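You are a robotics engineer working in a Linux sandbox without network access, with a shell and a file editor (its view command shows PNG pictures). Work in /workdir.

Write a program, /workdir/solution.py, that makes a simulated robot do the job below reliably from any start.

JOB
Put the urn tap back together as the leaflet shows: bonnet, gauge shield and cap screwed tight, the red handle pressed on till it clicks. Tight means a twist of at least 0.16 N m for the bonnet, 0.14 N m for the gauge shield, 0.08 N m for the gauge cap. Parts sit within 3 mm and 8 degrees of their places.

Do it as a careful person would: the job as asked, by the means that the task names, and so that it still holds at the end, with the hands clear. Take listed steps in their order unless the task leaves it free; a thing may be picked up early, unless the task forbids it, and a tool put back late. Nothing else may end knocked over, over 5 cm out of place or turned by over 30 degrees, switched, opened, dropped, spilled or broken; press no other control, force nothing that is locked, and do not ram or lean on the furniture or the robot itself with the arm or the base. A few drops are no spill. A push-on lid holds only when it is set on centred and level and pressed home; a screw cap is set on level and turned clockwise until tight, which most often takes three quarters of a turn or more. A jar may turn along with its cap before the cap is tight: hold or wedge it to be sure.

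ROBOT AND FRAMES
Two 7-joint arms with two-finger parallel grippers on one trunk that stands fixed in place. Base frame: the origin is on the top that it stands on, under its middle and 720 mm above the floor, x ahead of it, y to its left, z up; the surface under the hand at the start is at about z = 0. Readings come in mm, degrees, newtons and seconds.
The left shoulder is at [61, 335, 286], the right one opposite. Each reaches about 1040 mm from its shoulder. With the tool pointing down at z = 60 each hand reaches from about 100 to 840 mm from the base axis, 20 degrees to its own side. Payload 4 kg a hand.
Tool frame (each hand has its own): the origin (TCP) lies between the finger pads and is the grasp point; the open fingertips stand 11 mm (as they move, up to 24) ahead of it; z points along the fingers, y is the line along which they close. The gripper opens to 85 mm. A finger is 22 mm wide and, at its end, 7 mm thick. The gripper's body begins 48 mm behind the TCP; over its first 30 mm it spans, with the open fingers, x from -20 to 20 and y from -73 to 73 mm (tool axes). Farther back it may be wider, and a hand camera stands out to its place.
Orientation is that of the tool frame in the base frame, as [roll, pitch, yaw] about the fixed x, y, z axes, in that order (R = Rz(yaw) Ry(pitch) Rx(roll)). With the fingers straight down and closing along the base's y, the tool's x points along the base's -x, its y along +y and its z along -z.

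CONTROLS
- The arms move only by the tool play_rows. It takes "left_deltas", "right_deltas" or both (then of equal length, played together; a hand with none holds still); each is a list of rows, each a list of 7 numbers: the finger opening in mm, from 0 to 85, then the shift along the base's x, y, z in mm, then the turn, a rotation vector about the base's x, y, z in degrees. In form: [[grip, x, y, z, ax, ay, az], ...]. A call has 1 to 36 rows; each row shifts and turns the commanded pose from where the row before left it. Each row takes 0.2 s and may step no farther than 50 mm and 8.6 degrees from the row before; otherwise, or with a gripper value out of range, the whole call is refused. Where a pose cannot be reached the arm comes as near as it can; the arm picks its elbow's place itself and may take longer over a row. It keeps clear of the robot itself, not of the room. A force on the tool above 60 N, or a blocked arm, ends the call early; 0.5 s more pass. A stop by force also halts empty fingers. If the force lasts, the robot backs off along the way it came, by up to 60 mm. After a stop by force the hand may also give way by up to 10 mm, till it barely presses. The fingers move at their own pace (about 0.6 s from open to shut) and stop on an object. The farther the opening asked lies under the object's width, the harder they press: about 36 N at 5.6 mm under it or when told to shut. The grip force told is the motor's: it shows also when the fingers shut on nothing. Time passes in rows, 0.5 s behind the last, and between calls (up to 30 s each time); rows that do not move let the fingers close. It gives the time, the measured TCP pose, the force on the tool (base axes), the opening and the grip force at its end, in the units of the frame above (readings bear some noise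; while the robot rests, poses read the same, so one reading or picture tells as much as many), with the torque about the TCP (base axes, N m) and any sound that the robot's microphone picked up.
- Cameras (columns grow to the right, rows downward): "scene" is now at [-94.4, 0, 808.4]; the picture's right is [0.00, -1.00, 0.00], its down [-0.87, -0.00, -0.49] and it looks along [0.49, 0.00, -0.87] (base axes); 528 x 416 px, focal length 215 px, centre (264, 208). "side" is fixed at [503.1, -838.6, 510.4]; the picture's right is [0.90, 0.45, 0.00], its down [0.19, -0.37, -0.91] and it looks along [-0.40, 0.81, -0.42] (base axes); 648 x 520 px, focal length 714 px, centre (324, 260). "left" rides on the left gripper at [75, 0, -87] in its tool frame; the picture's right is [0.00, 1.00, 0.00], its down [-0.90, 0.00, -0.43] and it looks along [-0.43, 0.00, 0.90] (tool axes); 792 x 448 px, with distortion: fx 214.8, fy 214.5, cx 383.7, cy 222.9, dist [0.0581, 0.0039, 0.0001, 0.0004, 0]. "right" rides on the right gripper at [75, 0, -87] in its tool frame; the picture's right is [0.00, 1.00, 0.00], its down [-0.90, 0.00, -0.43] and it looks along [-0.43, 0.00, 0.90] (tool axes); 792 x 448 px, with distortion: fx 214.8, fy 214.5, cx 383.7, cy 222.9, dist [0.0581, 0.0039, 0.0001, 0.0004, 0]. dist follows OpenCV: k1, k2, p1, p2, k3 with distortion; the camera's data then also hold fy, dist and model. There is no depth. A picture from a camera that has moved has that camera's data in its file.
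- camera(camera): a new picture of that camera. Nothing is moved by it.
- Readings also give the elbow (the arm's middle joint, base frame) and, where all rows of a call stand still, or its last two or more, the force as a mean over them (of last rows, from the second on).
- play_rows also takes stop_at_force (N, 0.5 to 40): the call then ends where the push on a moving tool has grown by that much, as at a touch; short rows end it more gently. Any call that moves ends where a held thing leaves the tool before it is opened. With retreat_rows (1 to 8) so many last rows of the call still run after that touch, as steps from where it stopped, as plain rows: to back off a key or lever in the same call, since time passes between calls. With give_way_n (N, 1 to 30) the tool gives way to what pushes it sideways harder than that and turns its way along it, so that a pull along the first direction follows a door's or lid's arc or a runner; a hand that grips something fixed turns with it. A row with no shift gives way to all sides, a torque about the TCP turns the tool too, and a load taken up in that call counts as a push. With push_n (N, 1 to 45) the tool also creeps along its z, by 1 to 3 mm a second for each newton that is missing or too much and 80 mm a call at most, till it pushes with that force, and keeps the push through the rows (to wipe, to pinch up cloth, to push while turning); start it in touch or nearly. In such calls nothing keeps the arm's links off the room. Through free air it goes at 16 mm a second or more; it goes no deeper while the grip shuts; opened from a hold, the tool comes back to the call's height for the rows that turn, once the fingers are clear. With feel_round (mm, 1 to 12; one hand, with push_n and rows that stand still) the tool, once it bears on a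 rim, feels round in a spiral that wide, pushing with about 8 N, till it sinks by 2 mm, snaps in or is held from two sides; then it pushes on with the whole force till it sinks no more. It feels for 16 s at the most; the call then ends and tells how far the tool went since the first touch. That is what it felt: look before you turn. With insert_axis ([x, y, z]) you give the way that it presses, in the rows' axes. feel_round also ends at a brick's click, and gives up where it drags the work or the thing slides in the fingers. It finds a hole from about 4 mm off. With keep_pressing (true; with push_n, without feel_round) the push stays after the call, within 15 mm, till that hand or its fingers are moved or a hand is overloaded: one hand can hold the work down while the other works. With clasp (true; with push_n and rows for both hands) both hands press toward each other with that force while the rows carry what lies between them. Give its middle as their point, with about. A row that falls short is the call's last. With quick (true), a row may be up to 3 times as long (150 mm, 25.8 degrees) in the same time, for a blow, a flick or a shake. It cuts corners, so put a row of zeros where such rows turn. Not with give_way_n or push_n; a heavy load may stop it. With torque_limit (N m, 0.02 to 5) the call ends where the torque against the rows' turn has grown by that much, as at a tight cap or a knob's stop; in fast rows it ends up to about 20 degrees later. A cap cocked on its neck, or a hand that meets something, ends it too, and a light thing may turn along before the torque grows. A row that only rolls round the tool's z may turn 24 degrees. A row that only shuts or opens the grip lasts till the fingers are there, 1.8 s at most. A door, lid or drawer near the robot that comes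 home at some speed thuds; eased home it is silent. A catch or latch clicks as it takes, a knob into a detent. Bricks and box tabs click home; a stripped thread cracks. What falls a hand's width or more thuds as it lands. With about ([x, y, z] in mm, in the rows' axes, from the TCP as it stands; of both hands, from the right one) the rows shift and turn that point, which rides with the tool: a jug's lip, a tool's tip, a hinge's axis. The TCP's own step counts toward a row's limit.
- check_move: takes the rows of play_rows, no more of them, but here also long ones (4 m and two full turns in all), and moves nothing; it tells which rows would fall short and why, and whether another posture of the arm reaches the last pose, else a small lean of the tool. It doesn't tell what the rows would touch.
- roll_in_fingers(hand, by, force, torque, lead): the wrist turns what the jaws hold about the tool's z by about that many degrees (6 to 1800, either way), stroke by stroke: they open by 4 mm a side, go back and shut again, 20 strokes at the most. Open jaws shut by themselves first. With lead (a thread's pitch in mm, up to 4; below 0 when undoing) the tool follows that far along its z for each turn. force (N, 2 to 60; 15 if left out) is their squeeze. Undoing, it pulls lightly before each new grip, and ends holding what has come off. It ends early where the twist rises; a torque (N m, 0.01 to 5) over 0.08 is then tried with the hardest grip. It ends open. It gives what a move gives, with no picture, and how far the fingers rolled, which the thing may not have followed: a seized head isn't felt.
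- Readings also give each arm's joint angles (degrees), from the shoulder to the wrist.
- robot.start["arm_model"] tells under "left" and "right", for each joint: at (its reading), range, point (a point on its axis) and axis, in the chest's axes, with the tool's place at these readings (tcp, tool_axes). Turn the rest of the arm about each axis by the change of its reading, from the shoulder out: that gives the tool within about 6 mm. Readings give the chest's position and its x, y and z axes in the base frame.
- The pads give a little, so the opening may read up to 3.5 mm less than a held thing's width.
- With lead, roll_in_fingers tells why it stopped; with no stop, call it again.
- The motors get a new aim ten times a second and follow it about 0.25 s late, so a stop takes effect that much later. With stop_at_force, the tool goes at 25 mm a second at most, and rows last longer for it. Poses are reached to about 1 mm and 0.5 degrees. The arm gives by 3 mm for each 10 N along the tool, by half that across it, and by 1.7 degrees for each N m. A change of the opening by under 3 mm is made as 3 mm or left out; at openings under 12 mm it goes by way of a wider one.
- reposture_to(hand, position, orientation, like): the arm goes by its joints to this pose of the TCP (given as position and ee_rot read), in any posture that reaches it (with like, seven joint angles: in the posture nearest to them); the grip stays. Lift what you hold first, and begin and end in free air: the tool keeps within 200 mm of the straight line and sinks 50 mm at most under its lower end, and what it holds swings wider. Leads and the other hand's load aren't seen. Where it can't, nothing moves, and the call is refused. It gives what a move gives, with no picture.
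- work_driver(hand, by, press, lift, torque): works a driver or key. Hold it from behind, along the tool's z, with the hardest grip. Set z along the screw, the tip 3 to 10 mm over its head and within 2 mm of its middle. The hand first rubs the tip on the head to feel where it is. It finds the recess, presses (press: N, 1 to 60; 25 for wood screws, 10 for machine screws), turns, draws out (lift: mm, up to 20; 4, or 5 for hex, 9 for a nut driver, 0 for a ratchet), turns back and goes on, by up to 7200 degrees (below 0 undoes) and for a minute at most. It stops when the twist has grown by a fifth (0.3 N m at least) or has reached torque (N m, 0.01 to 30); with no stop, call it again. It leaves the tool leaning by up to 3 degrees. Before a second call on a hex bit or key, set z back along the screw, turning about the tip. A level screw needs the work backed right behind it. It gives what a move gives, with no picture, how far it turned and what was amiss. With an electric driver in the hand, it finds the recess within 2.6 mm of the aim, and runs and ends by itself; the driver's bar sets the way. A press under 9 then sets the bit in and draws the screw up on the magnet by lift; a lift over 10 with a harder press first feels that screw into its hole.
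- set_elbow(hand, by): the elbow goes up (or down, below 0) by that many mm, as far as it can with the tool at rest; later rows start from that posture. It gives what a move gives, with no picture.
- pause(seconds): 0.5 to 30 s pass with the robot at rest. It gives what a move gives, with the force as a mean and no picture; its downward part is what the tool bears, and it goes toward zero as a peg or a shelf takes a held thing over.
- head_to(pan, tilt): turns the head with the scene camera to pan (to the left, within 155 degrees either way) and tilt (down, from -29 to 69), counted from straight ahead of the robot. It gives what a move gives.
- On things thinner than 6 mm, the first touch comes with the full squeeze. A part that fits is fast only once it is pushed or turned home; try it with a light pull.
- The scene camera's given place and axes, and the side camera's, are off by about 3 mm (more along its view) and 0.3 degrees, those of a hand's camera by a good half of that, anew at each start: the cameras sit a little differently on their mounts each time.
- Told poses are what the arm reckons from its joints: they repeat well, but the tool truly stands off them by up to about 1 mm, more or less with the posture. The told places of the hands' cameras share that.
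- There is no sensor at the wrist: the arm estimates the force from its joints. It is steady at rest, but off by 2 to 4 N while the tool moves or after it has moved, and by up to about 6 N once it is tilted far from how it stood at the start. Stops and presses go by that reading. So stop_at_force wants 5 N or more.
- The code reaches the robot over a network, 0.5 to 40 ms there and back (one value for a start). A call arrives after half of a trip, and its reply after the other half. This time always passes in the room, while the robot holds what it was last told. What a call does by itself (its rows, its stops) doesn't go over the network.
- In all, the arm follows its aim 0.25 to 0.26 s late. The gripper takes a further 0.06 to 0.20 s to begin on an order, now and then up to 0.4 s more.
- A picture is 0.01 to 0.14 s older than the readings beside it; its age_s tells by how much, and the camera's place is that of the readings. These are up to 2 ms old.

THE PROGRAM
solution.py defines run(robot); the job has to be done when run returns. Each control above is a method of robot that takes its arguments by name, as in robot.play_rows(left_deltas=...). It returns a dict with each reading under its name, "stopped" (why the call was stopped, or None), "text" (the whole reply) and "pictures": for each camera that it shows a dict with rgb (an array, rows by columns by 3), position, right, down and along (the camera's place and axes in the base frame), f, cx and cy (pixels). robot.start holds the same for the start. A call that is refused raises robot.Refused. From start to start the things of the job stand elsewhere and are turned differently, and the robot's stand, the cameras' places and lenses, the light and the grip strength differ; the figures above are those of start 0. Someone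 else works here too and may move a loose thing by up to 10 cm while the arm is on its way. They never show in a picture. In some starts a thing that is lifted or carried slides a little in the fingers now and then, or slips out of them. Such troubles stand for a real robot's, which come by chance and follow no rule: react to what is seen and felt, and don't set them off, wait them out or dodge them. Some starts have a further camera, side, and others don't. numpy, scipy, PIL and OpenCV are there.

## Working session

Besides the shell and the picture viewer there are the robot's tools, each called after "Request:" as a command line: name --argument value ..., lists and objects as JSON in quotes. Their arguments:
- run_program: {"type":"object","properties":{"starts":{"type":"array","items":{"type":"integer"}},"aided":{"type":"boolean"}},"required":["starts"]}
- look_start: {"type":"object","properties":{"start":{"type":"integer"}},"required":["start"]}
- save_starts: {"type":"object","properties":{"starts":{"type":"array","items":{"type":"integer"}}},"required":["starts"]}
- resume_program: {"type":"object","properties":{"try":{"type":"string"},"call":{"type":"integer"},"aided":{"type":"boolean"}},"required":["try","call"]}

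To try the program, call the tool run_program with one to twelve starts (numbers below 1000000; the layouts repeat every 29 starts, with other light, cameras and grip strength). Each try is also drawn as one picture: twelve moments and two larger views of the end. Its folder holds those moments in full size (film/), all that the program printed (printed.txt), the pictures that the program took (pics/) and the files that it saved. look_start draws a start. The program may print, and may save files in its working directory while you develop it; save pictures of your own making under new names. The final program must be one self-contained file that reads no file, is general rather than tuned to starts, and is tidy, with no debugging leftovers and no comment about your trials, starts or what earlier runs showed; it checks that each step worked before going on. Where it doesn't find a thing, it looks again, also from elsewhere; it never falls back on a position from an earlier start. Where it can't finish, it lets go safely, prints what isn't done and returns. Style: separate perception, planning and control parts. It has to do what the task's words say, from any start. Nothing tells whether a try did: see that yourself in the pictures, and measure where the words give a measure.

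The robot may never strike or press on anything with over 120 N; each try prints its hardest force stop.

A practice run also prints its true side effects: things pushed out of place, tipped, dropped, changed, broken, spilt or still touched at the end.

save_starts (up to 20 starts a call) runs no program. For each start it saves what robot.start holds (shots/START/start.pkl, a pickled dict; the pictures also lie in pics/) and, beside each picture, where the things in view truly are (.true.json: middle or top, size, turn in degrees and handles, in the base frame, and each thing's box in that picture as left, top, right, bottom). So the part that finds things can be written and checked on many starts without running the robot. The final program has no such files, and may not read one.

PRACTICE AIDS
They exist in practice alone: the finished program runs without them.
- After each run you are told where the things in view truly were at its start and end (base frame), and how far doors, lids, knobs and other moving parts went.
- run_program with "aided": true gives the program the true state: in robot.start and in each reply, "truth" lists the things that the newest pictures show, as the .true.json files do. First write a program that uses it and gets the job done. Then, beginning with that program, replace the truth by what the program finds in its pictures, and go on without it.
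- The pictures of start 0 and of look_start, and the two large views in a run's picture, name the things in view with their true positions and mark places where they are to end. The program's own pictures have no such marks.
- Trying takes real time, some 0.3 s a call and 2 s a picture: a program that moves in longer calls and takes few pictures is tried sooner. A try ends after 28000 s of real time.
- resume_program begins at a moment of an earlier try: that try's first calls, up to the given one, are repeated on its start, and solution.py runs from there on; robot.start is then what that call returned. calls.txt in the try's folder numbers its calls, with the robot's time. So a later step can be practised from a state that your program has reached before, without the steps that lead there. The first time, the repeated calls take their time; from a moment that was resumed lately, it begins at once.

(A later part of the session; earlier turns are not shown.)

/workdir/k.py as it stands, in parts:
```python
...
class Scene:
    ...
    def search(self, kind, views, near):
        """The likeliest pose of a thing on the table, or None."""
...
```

```bash
cd /workdir && awk '$1>=553' runs/039_start24/trace.txt | grep -vE "PIC|check_move" | cut -c1-185 | awk '/>> lower/{n++} n<=2' | grep -vE "play \(1, array\(\[.*stop_at" | head -120
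```

```text
      bonnet [-13.1 209.5  20.7] tilt 0 yaw 0 TRUE [-13.0, 210.0, 21.0] tilt 0 (n39)
      cap [196.4 -49.9   7.4] tilt 0 yaw -0 TRUE [197.0, -50.0, 8.0] tilt 0 (n39)
      cup [131. -18.  11.] tilt 0 yaw -0 TRUE [132.0, -18.0, 11.0] tilt 0 (n39)
      handle [305.8 489.    8.3] tilt 99 yaw -75 TRUE [306.0, 489.0, 9.0] tilt 99 (n39)
      seal [ 65.8 -25.    4.1] tilt 0 yaw 0 TRUE [66.0, -25.0, 4.0] tilt 0 (n39)
      stem [ 38.4 245.4  26.4] tilt 0 yaw 0 TRUE [39.0, 246.0, 26.0] tilt 0 (n39)
      shield [ -4.6 433.9  13.8] tilt 93 yaw -92 TRUE [-6.0, 434.0, 14.0] tilt 93 (n39)
      spring [129.4  39.    8.1] tilt 0 yaw 0 TRUE [131.0, 40.0, 8.0] tilt 0 (n39)
      tube [190.4 345.5  54.1] tilt 0 yaw -77 TRUE [191.0, 346.0, 54.0] tilt 0 (n39)
      cap [197.  -50.3   7.9] tilt 0 yaw -0 TRUE [197.0, -50.0, 8.0] tilt 0 (n523)
      handle [ 142.1 -109.     8.5] tilt 99 yaw 52 TRUE [142.0, -108.0, 10.0] tilt 89 (n523)
      seal [ 66.1 -25.5   4.2] tilt 0 yaw 0 TRUE [66.0, -25.0, 4.0] tilt 0 (n523)
      shield [ -5.2 433.7  13.9] tilt 93 yaw -91 TRUE [-6.0, 434.0, 14.0] tilt 93 (n523)
      tube [190.2 345.6  53.6] tilt 0 yaw -77 TRUE [191.0, 346.0, 54.0] tilt 0 (n523)
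553  870.7 r play (3, array([ 0. ,  0. , 24.9]))  -> [-100.5  165.1  125.9] F [ 0.2 -0.3 -1. ] w 34.1 0.0 q [95, 40, -22, 87, 17, 55, -16]   
553  870.7 >> take right cost 3.8 lean 1
554  870.7 E71 SIGHT 0.2s handle [-95.2 163.8  24.6] tilt 0 yaw -135 TRUE [-96.0, 164.0, 25.0] tilt 0 (n554)
555  871.9 r play (1, array([0., 0., 0.]))  -> [-100.6  165.   125.7] F [ 0.2 -0.3 -0.9] w 22.9 0.2 q [95, 40, -22, 87, 17, 55, -16]   
557  875.5 r play (9, array([-47.1, -54.4,   0. ]))  -> [-148.6  111.1  126.1] F [-0.7  0.1 -0.8] w 22.9 0.0 q [89, 43, -44, 93, 34, 58, -99]   
558  876.6 r play (3, array([  0. ,   0. , -22.1]))  -> [-148.8  110.3  103.5] F [ 1.  -0.7 -1.1] w 22.9 0.1 q [89, 46, -45, 94, 37, 56, -101]   
558  876.6 >> take right cost 1.4 lean 0
559  876.6 E72 SIGHT 0.2s handle [-96.  164.   24.8] tilt 0 yaw -165 TRUE [-96.0, 164.0, 25.0] tilt 0 (n559)
560  878.8 r play (7, array([ 52.6,  52.8, -14.8]))  -> [-95.8 163.4  88.6] F [ 1.2 -0.8 -0.6] w 22.9 0.0 q [87, 47, -36, 88, 31, 55, -117]   
561  878.8 E73 SIGHT 0.2s handle [-96.3 164.2  24.4] tilt 0 yaw -165 TRUE [-96.0, 164.0, 25.0] tilt 0 (n561)
562  879.9 r play (1, array([-0.3,  0.2, -0.5]))  -> [-96.  163.9  88.6] F [ 0.4 -1.  -1. ] w 22.9 0.1 q [87, 47, -36, 88, 31, 55, -117]   
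563  883.5 r play (15, array([  0.,   0., -45.])) {'stop_at_force': 6.0} -> [-96.1 163.9  43.2] F [ 1.2 -1.3 -0.2] w 22.9 0.1 q [88, 51, -34, 90, 34, 50, -119]   
564  884.4 r play (1, array([0., 0., 0.]))  -> [-96.1 163.9  43.2] F [ 1.3 -1.1 -0.3] w 9.9 37.8 q [88, 51, -34, 90, 34, 50, -119]   
565  885.1 r play (1, array([0., 0., 4.]))  -> [-96.2 163.7  47.1] F [ 1.  -1.3 -2.8] w 9.9 37.5 q [88, 51, -34, 90, 34, 50, -119]   
566  886.4 r play (4, array([ 0.,  0., 45.]))  -> [-96.7 163.6  92.1] F [ 0.1 -0.8 -2.5] w 9.9 37.6 q [87, 47, -36, 88, 31, 56, -117]   
568  888.1 r play (5, array([ 0.,  0., 75.]))  -> [-96.2 163.4 168. ] F [-1.  -1.8 -0.8] w 9.9 38.0 q [85, 41, -40, 83, 27, 66, -114]   
569  891.0 r play (12, array([255. , -38.9,   0. ]))  -> [158.2 124.7 166.7] F [-0.5 -0.3 -1.6] w 9.9 37.4 q [42, 45, -62, 93, 42, 68, -24]   
570  892.1 r play (3, array([ 0. ,  0. , 21.6]))  -> [158.7 124.7 189.2] F [ 0.6  0.  -2.4] w 9.9 38.1 q [42, 43, -63, 92, 40, 71, -23]   
570  892.1 >> lower 
571  892.1 E74 SIGHT_LOAD 1.2s handle slid False 0.57 0.39 held [-0.  -0.  43.5] ax [ -0.1  -0.  -57.3] | [158.7 124.6 170.4] tilt 0 yaw -91 TRUE [159.0, 125.0, 171.0] tilt 0 (n571)
572  895.3 r play (7, array([ 0.9, 75. ,  0. ]))  -> [159.9 199.3 188.5] F [-0.3 -0.8 -1.2] w 9.9 38.2 q [51, 50, -60, 76, 42, 78, -20]   
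573  895.3 E75 SIGHT_LOAD 1.2s handle slid False 0.80 0.70 held [-0.  -0.  43.5] ax [ -0.1  -0.  -57.3] | [159.9 199.2 169.7] tilt 0 yaw -91 TRUE [160.0, 200.0, 171.0] tilt 0 (n573)
573  895.3 E76 SIGHT_TARGET 0.2s meets [159.9 200.5 117.8] rests [159.9 200.5 108.8] tap [159.7 200.4  -0.2]
574  897.5 r play (1, array([0. , 1.3, 0. ]))  -> [159.7 201.5 188.8] F [ 1.  -0.2 -0.8] w 9.9 37.4 q [51, 50, -60, 75, 42, 78, -20]   
575  898.6 r play (3, array([  0.2,  -0.9, -15.9]))  -> [159.7 200.5 173. ] F [1.  0.4 0.3] w 9.9 38.0 q [51, 51, -59, 77, 43, 76, -21]   
582  904.9 r play (7, array([ 0. ,  0. , -6.5])) {'stop_at_force': 6.0} -> [160.5 200.9 157.6] F [ 0.8 -0.6 -1.2] w 9.9 37.8 q [51, 52, -58, 78, 44, 74, -21]   
583  905.8 r play (2, array([ 0. ,  0. , -5.2])) {'stop_at_force': 6.0} -> [160.2 200.9 152.5] F [ 0.2 -1.2 -2.6] w 9.9 37.8 q [51, 52, -58, 78, 44, 73, -21]   
584  905.8 E77 SIGHT_LOAD 1.1s handle slid False 0.83 0.71 held [-0.  -0.  43.5] ax [ -0.1  -0.  -57.3] | [160.2 200.8 133.7] tilt 0 yaw -91 TRUE [160.0, 201.0, 135.0] tilt 0 (n584)
585  908.4 r play (4, array([ 0. ,  0. , -1.5]))  -> [160.2 201.  151.6] F [-0.1 -1.6 -2. ] w 9.9 37.6 q [51, 52, -58, 78, 44, 73, -21]   
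586  909.7 r play (4, array([ 0. ,  0. , -1.5]))  -> [160.1 201.  150.6] F [-0.5 -1.4  1.2] w 9.9 38.2 q [51, 52, -57, 78, 44, 73, -21]   
587  911.0 r play (4, array([ 0. ,  0. , -1.5]))  -> [159.9 201.1 149.9] F [-0.6 -1.4  2.1] w 9.9 37.7 q [51, 52, -57, 78, 44, 73, -22]   
588  912.3 r play (4, array([ 0. ,  0. , -1.5]))  -> [160.  201.5 149.3] F [-0.6 -1.9  3.9] w 9.9 37.5 q [51, 52, -57, 78, 44, 73, -22]   
589  913.7 r play (4, array([ 0. ,  0. , -1.5]))  -> [160.2 201.3 149. ] F [-1.2 -1.8  5.9] w 9.9 37.8 q [51, 52, -57, 79, 44, 73, -22]   
590  915.0 r play (4, array([ 0. ,  0. , -1.5]))  -> [160.  201.5 148.8] F [-0.6 -2.7  8.2] w 9.9 37.5 q [51, 52, -57, 78, 44, 73, -22]   
591  916.3 r play (4, array([ 0. ,  0. , -1.5]))  -> [159.9 201.3 148.6] F [-1.2 -2.9 11.7] w 9.9 38.1 q [51, 52, -57, 79, 44, 73, -22]   
592  917.6 r play (4, array([ 0. ,  0. , -1.5]))  -> [159.9 201.3 148.5] F [-1.  -3.6 13.2] w 9.9 37.5 q [51, 52, -57, 79, 44, 73, -22]   
593  919.0 r play (4, array([ 0. ,  0. , -1.5]))  -> [159.9 201.4 148.4] F [-1.  -4.1 14.9] w 9.9 38.0 q [51, 52, -57, 79, 44, 73, -22]   
594  920.3 r play (4, array([ 0. ,  0. , -1.5]))  -> [159.8 201.4 148.2] F [-1.1 -5.  18.5] w 9.9 37.8 q [51, 52, -57, 79, 44, 73, -22]   
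595  921.6 r play (4, array([ 0. ,  0. , -1.5]))  -> [159.8 201.5 148.1] F [-1.1 -5.8 20.4] w 9.9 37.5 q [51, 52, -57, 79, 44, 73, -22]   
596  922.9 r play (4, array([ 0. ,  0. , -1.5]))  -> [159.7 201.6 148. ] F [-1.2 -6.3 22.1] w 9.9 37.9 q [51, 52, -57, 79, 44, 73, -22]   
597  924.3 r play (4, array([ 0. ,  0. , -1.5]))  -> [159.5 201.8 148. ] F [-0.6 -6.  25.5] w 9.9 37.4 q [51, 52, -57, 79, 44, 72, -22]   
598  925.6 r play (4, array([ 0. ,  0. , -1.5]))  -> [159.5 201.8 148. ] F [-0.5 -6.3 27.2] w 9.9 37.5 q [52, 52, -57, 79, 44, 72, -22]   
599  926.9 r play (4, array([ 0. ,  0. , -1.5]))  -> [159.4 201.9 148. ] F [-0.5 -7.3 30.8] w 9.9 37.6 q [52, 52, -57, 79, 44, 72, -22]   
600  928.2 r play (4, array([ 0. ,  0. , -1.5]))  -> [159.4 202.1 147.8] F [-0.5 -7.8 32.2] w 9.9 37.9 q [52, 52, -57, 79, 44, 72, -22]   
601  929.6 r play (4, array([ 0. ,  0. , -1.5]))  -> [159.4 202.1 147.8] F [-0.4 -8.8 34. ] w 9.9 38.0 q [52, 52, -57, 79, 44, 72, -22]   
602  930.9 r play (4, array([ 0. ,  0. , -1.5]))  -> [159.4 202.2 147.5] F [-1.3 -9.2 37.4] w 9.9 37.8 q [51, 52, -57, 79, 44, 72, -22]   
603  933.0 r play (8, array([ 0. ,  0. , 21.1]))  -> [159.5 201.4 149. ] F [-1.6 -1.1  4.5] w 9.9 38.0 q [51, 52, -58, 79, 45, 73, -22]   
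603  933.0 !! TROUBLE in assemble it does not click
603  933.0 >> recover 
604  934.4 r play (4, array([ 0. ,  0. , 28.9]))  -> [160.2 200.3 176.1] F [-0.3 -0.8 -1.3] w 9.9 37.9 q [51, 50, -58, 76, 43, 76, -20]   
604  934.4 >> set_down 
605  934.4 E78 SIGHT_LOAD 1.2s handle slid False 0.70 0.65 held [-0.  -0.  43.5] ax [ -0.1  -0.  -57.3] | [160.2 200.2 157.3] tilt 0 yaw -91 TRUE [160.0, 201.0, 159.0] tilt 1 (n605)
607  937.3 r play (5, array([ 28.5, -36.7,   0. ]))  -> [188.5 163.8 176.4] F [ 2.3 -1.1 -0.6] w 9.9 38.1 q [44, 48, -61, 83, 43, 74, -19]   
608  939.2 r play (6, array([-140.8,  -43.7,    0. ]))  -> [ 47.5 119.8 175. ] F [ 0.4 -0.8 -1.1] w 9.9 37.4 q [52, 46, -69, 96, 45, 71, -12]   
609  942.1 r play (11, array([  2.3,  39.6, -97.9]))  -> [ 50.2 159.6  77.6] F [ 1.6 -0.7 -1.2] w 9.9 37.7 q [58, 56, -60, 94, 54, 63, -14]   
610  942.1 E79 SIGHT_LOAD 1.2s handle slid False 0.71 0.71 held [-0.  -0.  43.5] ax [ -0.1  -0.  -57.3] | [ 50.3 159.6  58.8] tilt 0 yaw -61 TRUE [50.0, 160.0, 60.0] tilt 1 (n610)
611  944.1 r play (1, array([  0.,   0., -15.]))  -> [ 49.5 159.5  62.3] F [ 0.1 -0.3 -1.7] w 9.9 36.8 q [59, 57, -58, 95, 55, 61, -15]   
612  946.0 r play (7, array([  0. ,   0. , -20.3])) {'stop_at_force': 6.0} -> [ 50.1 159.2  42.6] F [ 2.1  0.1 -0.6] w 9.9 38.3 q [59, 59, -58, 96, 57, 60, -17]   
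613  946.9 r play (1, array([0., 0., 0.]))  -> [ 50.  159.2  42.6] F [ 1.9  0.  -1.2] w 21.6 0.1 q [59, 59, -58, 96, 57, 60, -17]   
614  948.9 r play (7, array([-0.1,  0.1, 55. ]))  -> [ 49.9 159.5  97.3] F [-2.   0.4 -1.3] w 21.6 0.0 q [58, 54, -61, 93, 52, 65, -13]   
614  948.9 >> assemble =================== handle
616  950.1 r play (3, array([ 36.5, -65.8,   0. ]))  -> [86.8 93.6 97.6] F [ 0.3 -1.7 -1.1] w 21.6 0.0 q [48, 50, -64, 107, 53, 59, -15]   
617  951.1 r play (2, array([0. , 0. , 6.3]))  -> [ 86.5  93.8 103.3] F [ 0.7 -2.4 -2.1] w 21.6 0.1 q [48, 49, -64, 106, 52, 60, -14]   
617  951.1 >> take right cost 1.0 lean 0
618  951.1 E80 SIGHT 0.2s handle [ 50.1 159.6  24.6] tilt 0 yaw -60 TRUE [50.0, 159.0, 25.0] tilt 0 (n618)
619  953.2 r play (7, array([-36.3,  65.2, -15.1]))  -> [ 50.3 159.3  88.3] F [ 1.2 -0.9 -2.1] w 21.6 0.0 q [58, 55, -61, 94, 53, 64, -13]   
620  953.2 E81 SIGHT 0.2s handle [ 50.2 159.3  24.6] tilt 0 yaw -61 TRUE [50.0, 159.0, 25.0] tilt 0 (n620)
621  954.2 r play (1, array([ 0.1, -0.3,  0. ]))  -> [ 50.4 159.   88.4] F [ 0.  -0.8 -1.2] w 21.6 0.0 q [58, 55, -61, 94, 52, 64, -14]   
622  958.0 r play (16, array([  0.,   0., -45.])) {'stop_at_force': 6.0} -> [ 50.4 158.8  43.5] F [ 0.5 -0.5 -0.1] w 21.6 0.0 q [59, 59, -58, 95, 57, 60, -17]   
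623  959.1 r play (1, array([0., 0., 0.]))  -> [ 50.5 158.8  43.6] F [ 0.4 -0.3  0.3] w 9.9 37.4 q [59, 59, -58, 95, 57, 60, -17]   
624  959.8 r play (1, array([0., 0., 4.]))  -> [ 50.9 158.5  47.9] F [ 0.  -0.7 -0.3] w 9.9 37.6 q [59, 58, -58, 95, 56, 60, -16]   
625  961.1 r play (4, array([ 0.,  0., 45.]))  -> [ 50.2 158.8  93.2] F [ 1.1 -1.5 -1.4] w 9.9 37.6 q [58, 55, -61, 93, 52, 64, -14]   
627  962.8 r play (5, array([ 0.,  0., 75.]))  -> [ 50.  159.  168.4] F [-0.1  0.1 -1.9] w 9.9 38.0 q [56, 49, -66, 88, 46, 73, -9]   
628  964.1 r play (4, array([108.5, -34.5,   0. ]))  -> [159.4 124.  168.3] F [-0.1 -0.9  0.5] w 9.9 38.2 q [42, 44, -62, 94, 41, 68, -24]   
629  965.2 r play (3, array([ 0. ,  0. , 21.1]))  -> [158.8 124.1 188.6] F [ 0.3 -0.1 -1.2] w 9.9 37.7 q [42, 43, -63, 92, 40, 71, -23]   
629  965.2 >> lower 
630  965.2 E82 SIGHT_LOAD 1.2s handle slid False 0.57 0.53 held [ 0.7  0.  43.7] ax [ -0.1   0.  -57.3] | [158.8 124.7 169.6] tilt 0 yaw -91 TRUE [159.0, 125.0, 170.0] tilt 0 (n630)
631  968.4 r play (7, array([ 0.9, 75. ,  0. ]))  -> [159.6 199.3 188.7] F [ 0.6 -0.6 -0.9] w 9.9 38.3 q [51, 50, -59, 76, 42, 77, -20]   
632  968.4 E83 SIGHT_LOAD 1.2s handle slid False 0.79 0.79 held [ 0.7  0.  43.7] ax [ -0.1   0.  -57.3] | [159.6 199.9 169.7] tilt 0 yaw -91 TRUE [160.0, 200.0, 170.0] tilt 0 (n632)
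632  968.4 E84 SIGHT_TARGET 0.2s meets [159.8 200.8 117.8] rests [159.8 200.8 108.8] tap [159.5 200.1  -0.2]
633  970.6 r play (1, array([0.1, 0.9, 0. ]))  -> [159.5 200.3 188.3] F [0.6 0.4 0.4] w 9.9 37.5 q [51, 50, -59, 75, 42, 78, -20]   
634  971.8 r play (3, array([  0.2,  -0.1, -15.3]))  -> [159.8 200.1 173.4] F [ 0.5 -0.8 -0.6] w 9.9 38.3 q [51, 51, -59, 77, 43, 76, -21]   
641  978.1 r play (7, array([ 0. ,  0. , -6.5])) {'stop_at_force': 6.0} -> [160.1 200.1 157.5] F [-0.2  1.2 -0.6] w 9.9 37.6 q [51, 52, -58, 78, 44, 74, -22]   
642  979.0 r play (2, array([ 0.,  0., -5.])) {'stop_at_force': 6.0} -> [159.6 200.3 152.6] F [0.4 0.1 0.1] w 9.9 37.9 q [51, 52, -58, 78, 44, 73, -22]   
643  979.0 E85 SIGHT_LOAD 1.2s handle slid False 0.80 0.87 held [ 0.7  0.  43.7] ax [ -0.1   0.  -57.3] | [159.6 200.9 133.6] tilt 0 yaw -91 TRUE [160.0, 201.0, 134.0] tilt 0 (n643)
644  981.6 r play (4, array([ 0. ,  0. , -1.5]))  -> [159.7 200.3 152. ] F [-0.2  0.2 -0.5] w 9.9 37.3 q [51, 52, -58, 78, 44, 73, -22]   
645  982.9 r play (4, array([ 0. ,  0. , -1.5]))  -> [159.8 200.4 151.1] F [-1.1 -0.2  2. ] w 9.9 37.5 q [51, 52, -58, 78, 44, 73, -22]   
646  984.2 r play (4, array([ 0. ,  0. , -1.5]))  -> [159.9 200.8 150.5] F [-1.2  0.1  3.3] w 9.9 37.9 q [51, 52, -58, 78, 44, 73, -22]   
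647  985.6 r play (4, array([ 0. ,  0. , -1.5]))  -> [160.  200.9 150.1] F [-2.8  0.3  4.9] w 9.9 38.2 q [51, 52, -58, 79, 44, 73, -22]   
648  986.9 r play (4, array([ 0. ,  0. , -1.5]))  -> [159.6 200.9 149.9] F [-1.3 -0.1  7.6] w 9.9 37.5 q [51, 52, -58, 79, 45, 73, -22]   
649  988.2 r play (4, array([ 0. ,  0. , -1.5]))  -> [159.7 200.9 149.7] F [-0.7  0.7  9.8] w 9.9 37.7 q [51, 52, -58, 79, 45, 73, -22]   
650  989.5 r play (4, array([ 0. ,  0. , -1.5]))  -> [159.9 200.9 149.3] F [-1.2 -0.4 12.7] w 9.9 37.6 q [51, 52, -58, 79, 45, 73, -22]   
651  990.9 r play (4, array([ 0. ,  0. , -1.5]))  -> [159.8 201.1 149.1] F [-1.3 -1.3 14.5] w 9.9 38.4 q [51, 52, -58, 79, 45, 73, -22]   
652  992.2 r play (4, array([ 0. ,  0. , -1.5]))  -> [159.7 201.1 149.1] F [-1.1 -1.2 15.6] w 9.9 37.6 q [51, 52, -58, 79, 45, 72, -22]   
653  993.5 r play (4, array([ 0. ,  0. , -1.5]))  -> [159.5 201.3 148.9] F [-1.1 -2.2 19.1] w 9.9 37.5 q [51, 52, -58, 79, 45, 72, -22]   
654  994.9 r play (4, array([ 0. ,  0. , -1.5]))  -> [159.4 201.4 148.8] F [-1.1 -2.7 21. ] w 9.9 37.5 q [51, 52, -58, 79, 45, 72, -22]   
655  996.2 r play (4, array([ 0. ,  0. , -1.5]))  -> [159.1 201.5 148.4] F [-1.  -3.3 22.6] w 9.9 37.9 q [51, 52, -58, 79, 45, 72, -22]   
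656  997.5 r play (4, array([ 0. ,  0. , -1.5]))  -> [159.  201.6 148.3] F [-1.  -4.4 26.4] w 9.9 37.9 q [51, 52, -57, 79, 45, 72, -22]   
657  998.8 r play (4, array([ 0. ,  0. , -1.5]))  -> [159.1 201.5 148.3] F [-1.6 -4.  27.6] w 9.9 37.6 q [51, 52, -58, 79, 45, 72, -22]   
658 1000.2 r play (4, array([ 0. ,  0. , -1.5]))  -> [159.1 201.6 148.3] F [-1.5 -5.2 31.3] w 9.9 38.3 q [51, 52, -57, 79, 45, 72, -22]   
659 1001.5 r play (4, array([ 0. ,  0. , -1.5]))  -> [159.1 201.8 148.2] F [-0.6 -6.5 33.1] w 9.9 37.6 q [51, 52, -57, 79, 45, 72, -22]   
660 1002.8 r play (4, array([ 0. ,  0. , -1.5]))  -> [159.2 201.8 148.1] F [-1.3 -7.2 36.2] w 9.9 37.7 q [51, 52, -57, 79, 45, 72, -22]   
661 1004.1 r play (4, array([ 0. ,  0. , -1.5]))  -> [159.2 201.9 147.9] F [-1.5 -7.9 37.9] w 9.9 37.4 q [51, 52, -57, 79, 45, 72, -22]   
662 1006.3 r play (8, array([ 0. ,  0. , 21.1]))  -> [159.6 201.  149.8] F [-0.9  1.3  5.2] w 9.9 37.9 q [51, 52, -57, 79, 44, 72, -22]   
662 1006.3 !! TROUBLE in assemble it does not click
662 1006.3 >> recover 
```

```bash
cd /workdir && python - <<'E'
import re,glob
for f in sorted(glob.glob('runs/03[3-9]_start*/trace.txt')):
    L=open(f).read().split('\n')
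    for i,l in enumerate(L):
        if 'SIGHT_LOAD' in l and ' handle ' in l and i+1<len(L) and '-1.5]))  ->' in L[i+1]:
            j=i+1
            while '-1.5]))  ->' in L[j+1]: j+=1
            g=lambda x:(re.search(r'-> \[(.*?)\] F \[(.*?)\] w (\S+) (\S+)',x))
            m=g(L[j]); tr=re.search(r'held \[(.*?)\] ax \[(.*?)\] \| \[(.*?)\] tilt \S+ yaw (\S+) TRUE (.*?\]) tilt (\S+)',l)
            print(f[5:16],L[j].split()[2],'snap' in L[j],'n',j-i,'P',m[1],'F',m[2],'g',m[4],'| held',tr[1],'ax',tr[2],'yaw',tr[4],tr[5],tr[6])
E
```

```text
033_start0/ r True n 8 P 265.8  25.  150.9 F -0.5 -3.7 19.8 g 36.0 | held  0.   0.  44.5 ax  -0.1  -0.  -57.3 yaw -91 [266.0, 23.0, 135.0] 0
033_start3/ r True n 8 P 231.3 -10.6 150.7 F -4.2 -4.8 20.4 g 30.7 | held  0.3  0.  44.5 ax   0.    0.  -57.3 yaw -91 [231.0, -12.0, 134.0] 0
033_start3/ l True n 8 P 230.3 -11.3 151.3 F  1.3  3.  24.7 g 30.7 | held -0.2  0.  44.9 ax   0.8  -0.  -57.3 yaw -90 [230.0, -11.0, 134.0] 0
033_start7/ r True n 6 P 231.3 -11.8 150.4 F  0.7 -1.3 19.7 g 33.4 | held  0.7  0.  44.1 ax  -0.2  -0.  -57.3 yaw -91 [230.0, -11.0, 134.0] 0
034_start0/ r True n 7 P 265.5  24.8 149.8 F -0.9 -4.2 16.2 g 35.8 | held -0.2  0.  44.1 ax  -0.2   0.  -57.3 yaw -91 [265.0, 24.0, 134.0] 0
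034_start1/ l True n 6 P 230.9  58.9 150.5 F -1.2  4.  19.3 g 41.0 | held  0.2 -0.  44.  ax   0.    0.  -57.3 yaw -91 [231.0, 59.0, 134.0] 0
034_start2/ r True n 9 P 230.4 -11.3 150.4 F -0.1 -5.4 30.2 g 39.6 | held  0.8  0.  44.7 ax   0.1   0.  -57.3 yaw 89 [229.0, -11.0, 134.0] 0
034_start25 l True n 6 P 230.3 -10.9 150.4 F -0.6  3.  17.5 g 39.6 | held  0.3  0.  44.1 ax   0.    0.  -57.3 yaw -91 [230.0, -11.0, 133.0] 0
034_start6/ r True n 6 P 229.6  59.8 152.5 F  2.  -2.5 18.  g 32.7 | held  0.5  0.  45.2 ax  -0.1   0.  -57.3 yaw 89 [231.0, 60.0, 133.0] 0
039_start10 l True n 6 P 231.4 -11.4 150.9 F -1.3  1.7 16.4 g 33.9 | held -0.1  0.  44.7 ax   0.3  -0.  -57.3 yaw -91 [231.0, -11.0, 134.0] 0
039_start11 l True n 15 P 230.3  57.9 147.  F -1.9  8.1 44.8 g 34.7 | held  0.1 -0.  44.  ax  -0.2   0.  -57.3 yaw -90 [230.0, 58.0, 134.0] 0
039_start12 l True n 6 P 265.7  94.6 151.5 F -0.3  1.3 18.9 g 34.9 | held  0.6 -0.  44.8 ax   0.    0.  -57.3 yaw -91 [265.0, 95.0, 133.0] 0
039_start13 l False n 18 P 230.5 -12.4 147.1 F -1.1 10.4 50.2 g 30.0 | held -0.1  0.  43.8 ax   0.4   0.  -57.3 yaw -91 [230.0, -12.0, 133.0] 0
039_start13 r True n 9 P 230.8 -11.  150.  F -2.3 -3.9 22.  g 29.9 | held  0.5 -0.  44.7 ax  -0.1   0.  -57.3 yaw 89 [231.0, -12.0, 134.0] 0
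039_start24 r False n 18 P 159.4 202.2 147.5 F -1.3 -9.2 37.4 g 37.8 | held -0.  -0.  43.5 ax  -0.1  -0.  -57.3 yaw -91 [160.0, 201.0, 135.0] 0
039_start24 r False n 18 P 159.2 201.9 147.9 F -1.5 -7.9 37.9 g 37.4 | held  0.7  0.  43.7 ax  -0.1   0.  -57.3 yaw -91 [160.0, 201.0, 134.0] 0
039_start24 r False n 18 P 159.3 202.3 147.2 F   1.6 -12.9  39.8 g 38.1 | held -0.1  0.  43.5 ax   0.1  -0.  -57.3 yaw -91 [160.0, 202.0, 133.0] 0
039_start24 r False n 18 P 159.3 202.5 148.5 F -1.2 -8.2 37.6 g 37.0 | held -0.2  0.  44.1 ax   0.1   0.  -57.3 yaw -90 [160.0, 200.0, 133.0] 0
039_start24 r False n 18 P 159.4 202.4 147.8 F -1.6 -9.  37.7 g 38.8 | held -0.   0.  43.7 ax   0.1  -0.  -57.3 yaw -90 [160.0, 202.0, 134.0] 0
039_start24 r False n 18 P 159.1 202.6 147.9 F -0.6 -8.8 38.5 g 37.9 | held  0.   0.  43.9 ax  -0.1  -0.  -57.3 yaw -91 [160.0, 201.0, 134.0] 0
039_start24 r False n 18 P 159.1 202.5 147.2 F  0.3 -9.5 36.9 g 37.5 | held -0.1 -0.  43.8 ax  -0.1  -0.  -57.3 yaw -90 [159.0, 202.0, 135.0] 0
039_start24 r False n 18 P 157.8 203.2 148.1 F -3.5 -6.5 36.9 g 38.0 | held -0.2  0.  43.9 ax   0.1   0.  -57.3 yaw -90 [160.0, 200.0, 133.0] 0
039_start4/ l True n 7 P 230.6 -11.3 151.3 F -3.6  2.9 18.5 g 40.9 | held  0.3 -0.  45.3 ax  -0.3  -0.  -57.3 yaw -90 [231.0, -12.0, 134.0] 0
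039_start5/ r True n 10 P 230.4  60.2 148.4 F  1.7 -5.4 25.  g 36.2 | held  0.3  0.  44.1 ax  -0.2   0.  -57.3 yaw -91 [230.0, 60.0, 134.0] 0
039_start7/ r True n 6 P 230.6 -10.4 150.8 F  0.4 -3.5 18.  g 33.7 | held -0.3  0.  44.1 ax  -0.1   0.  -57.3 yaw -91 [229.0, -11.0, 133.0] 0
039_start8/ r True n 9 P 265.8  95.9 150.5 F -0.1 -5.6 21.7 g 32.8 | held -0.6  0.  44.5 ax   0.1   0.  -57.3 yaw 89 [266.0, 96.0, 134.0] 0
039_start9/ l True n 7 P 231.  130.4 150.1 F -2.4  1.5 24.3 g 39.8 | held  0.2  0.  44.2 ax   0.2   0.  -57.3 yaw -90 [230.0, 129.0, 135.0] 0
```

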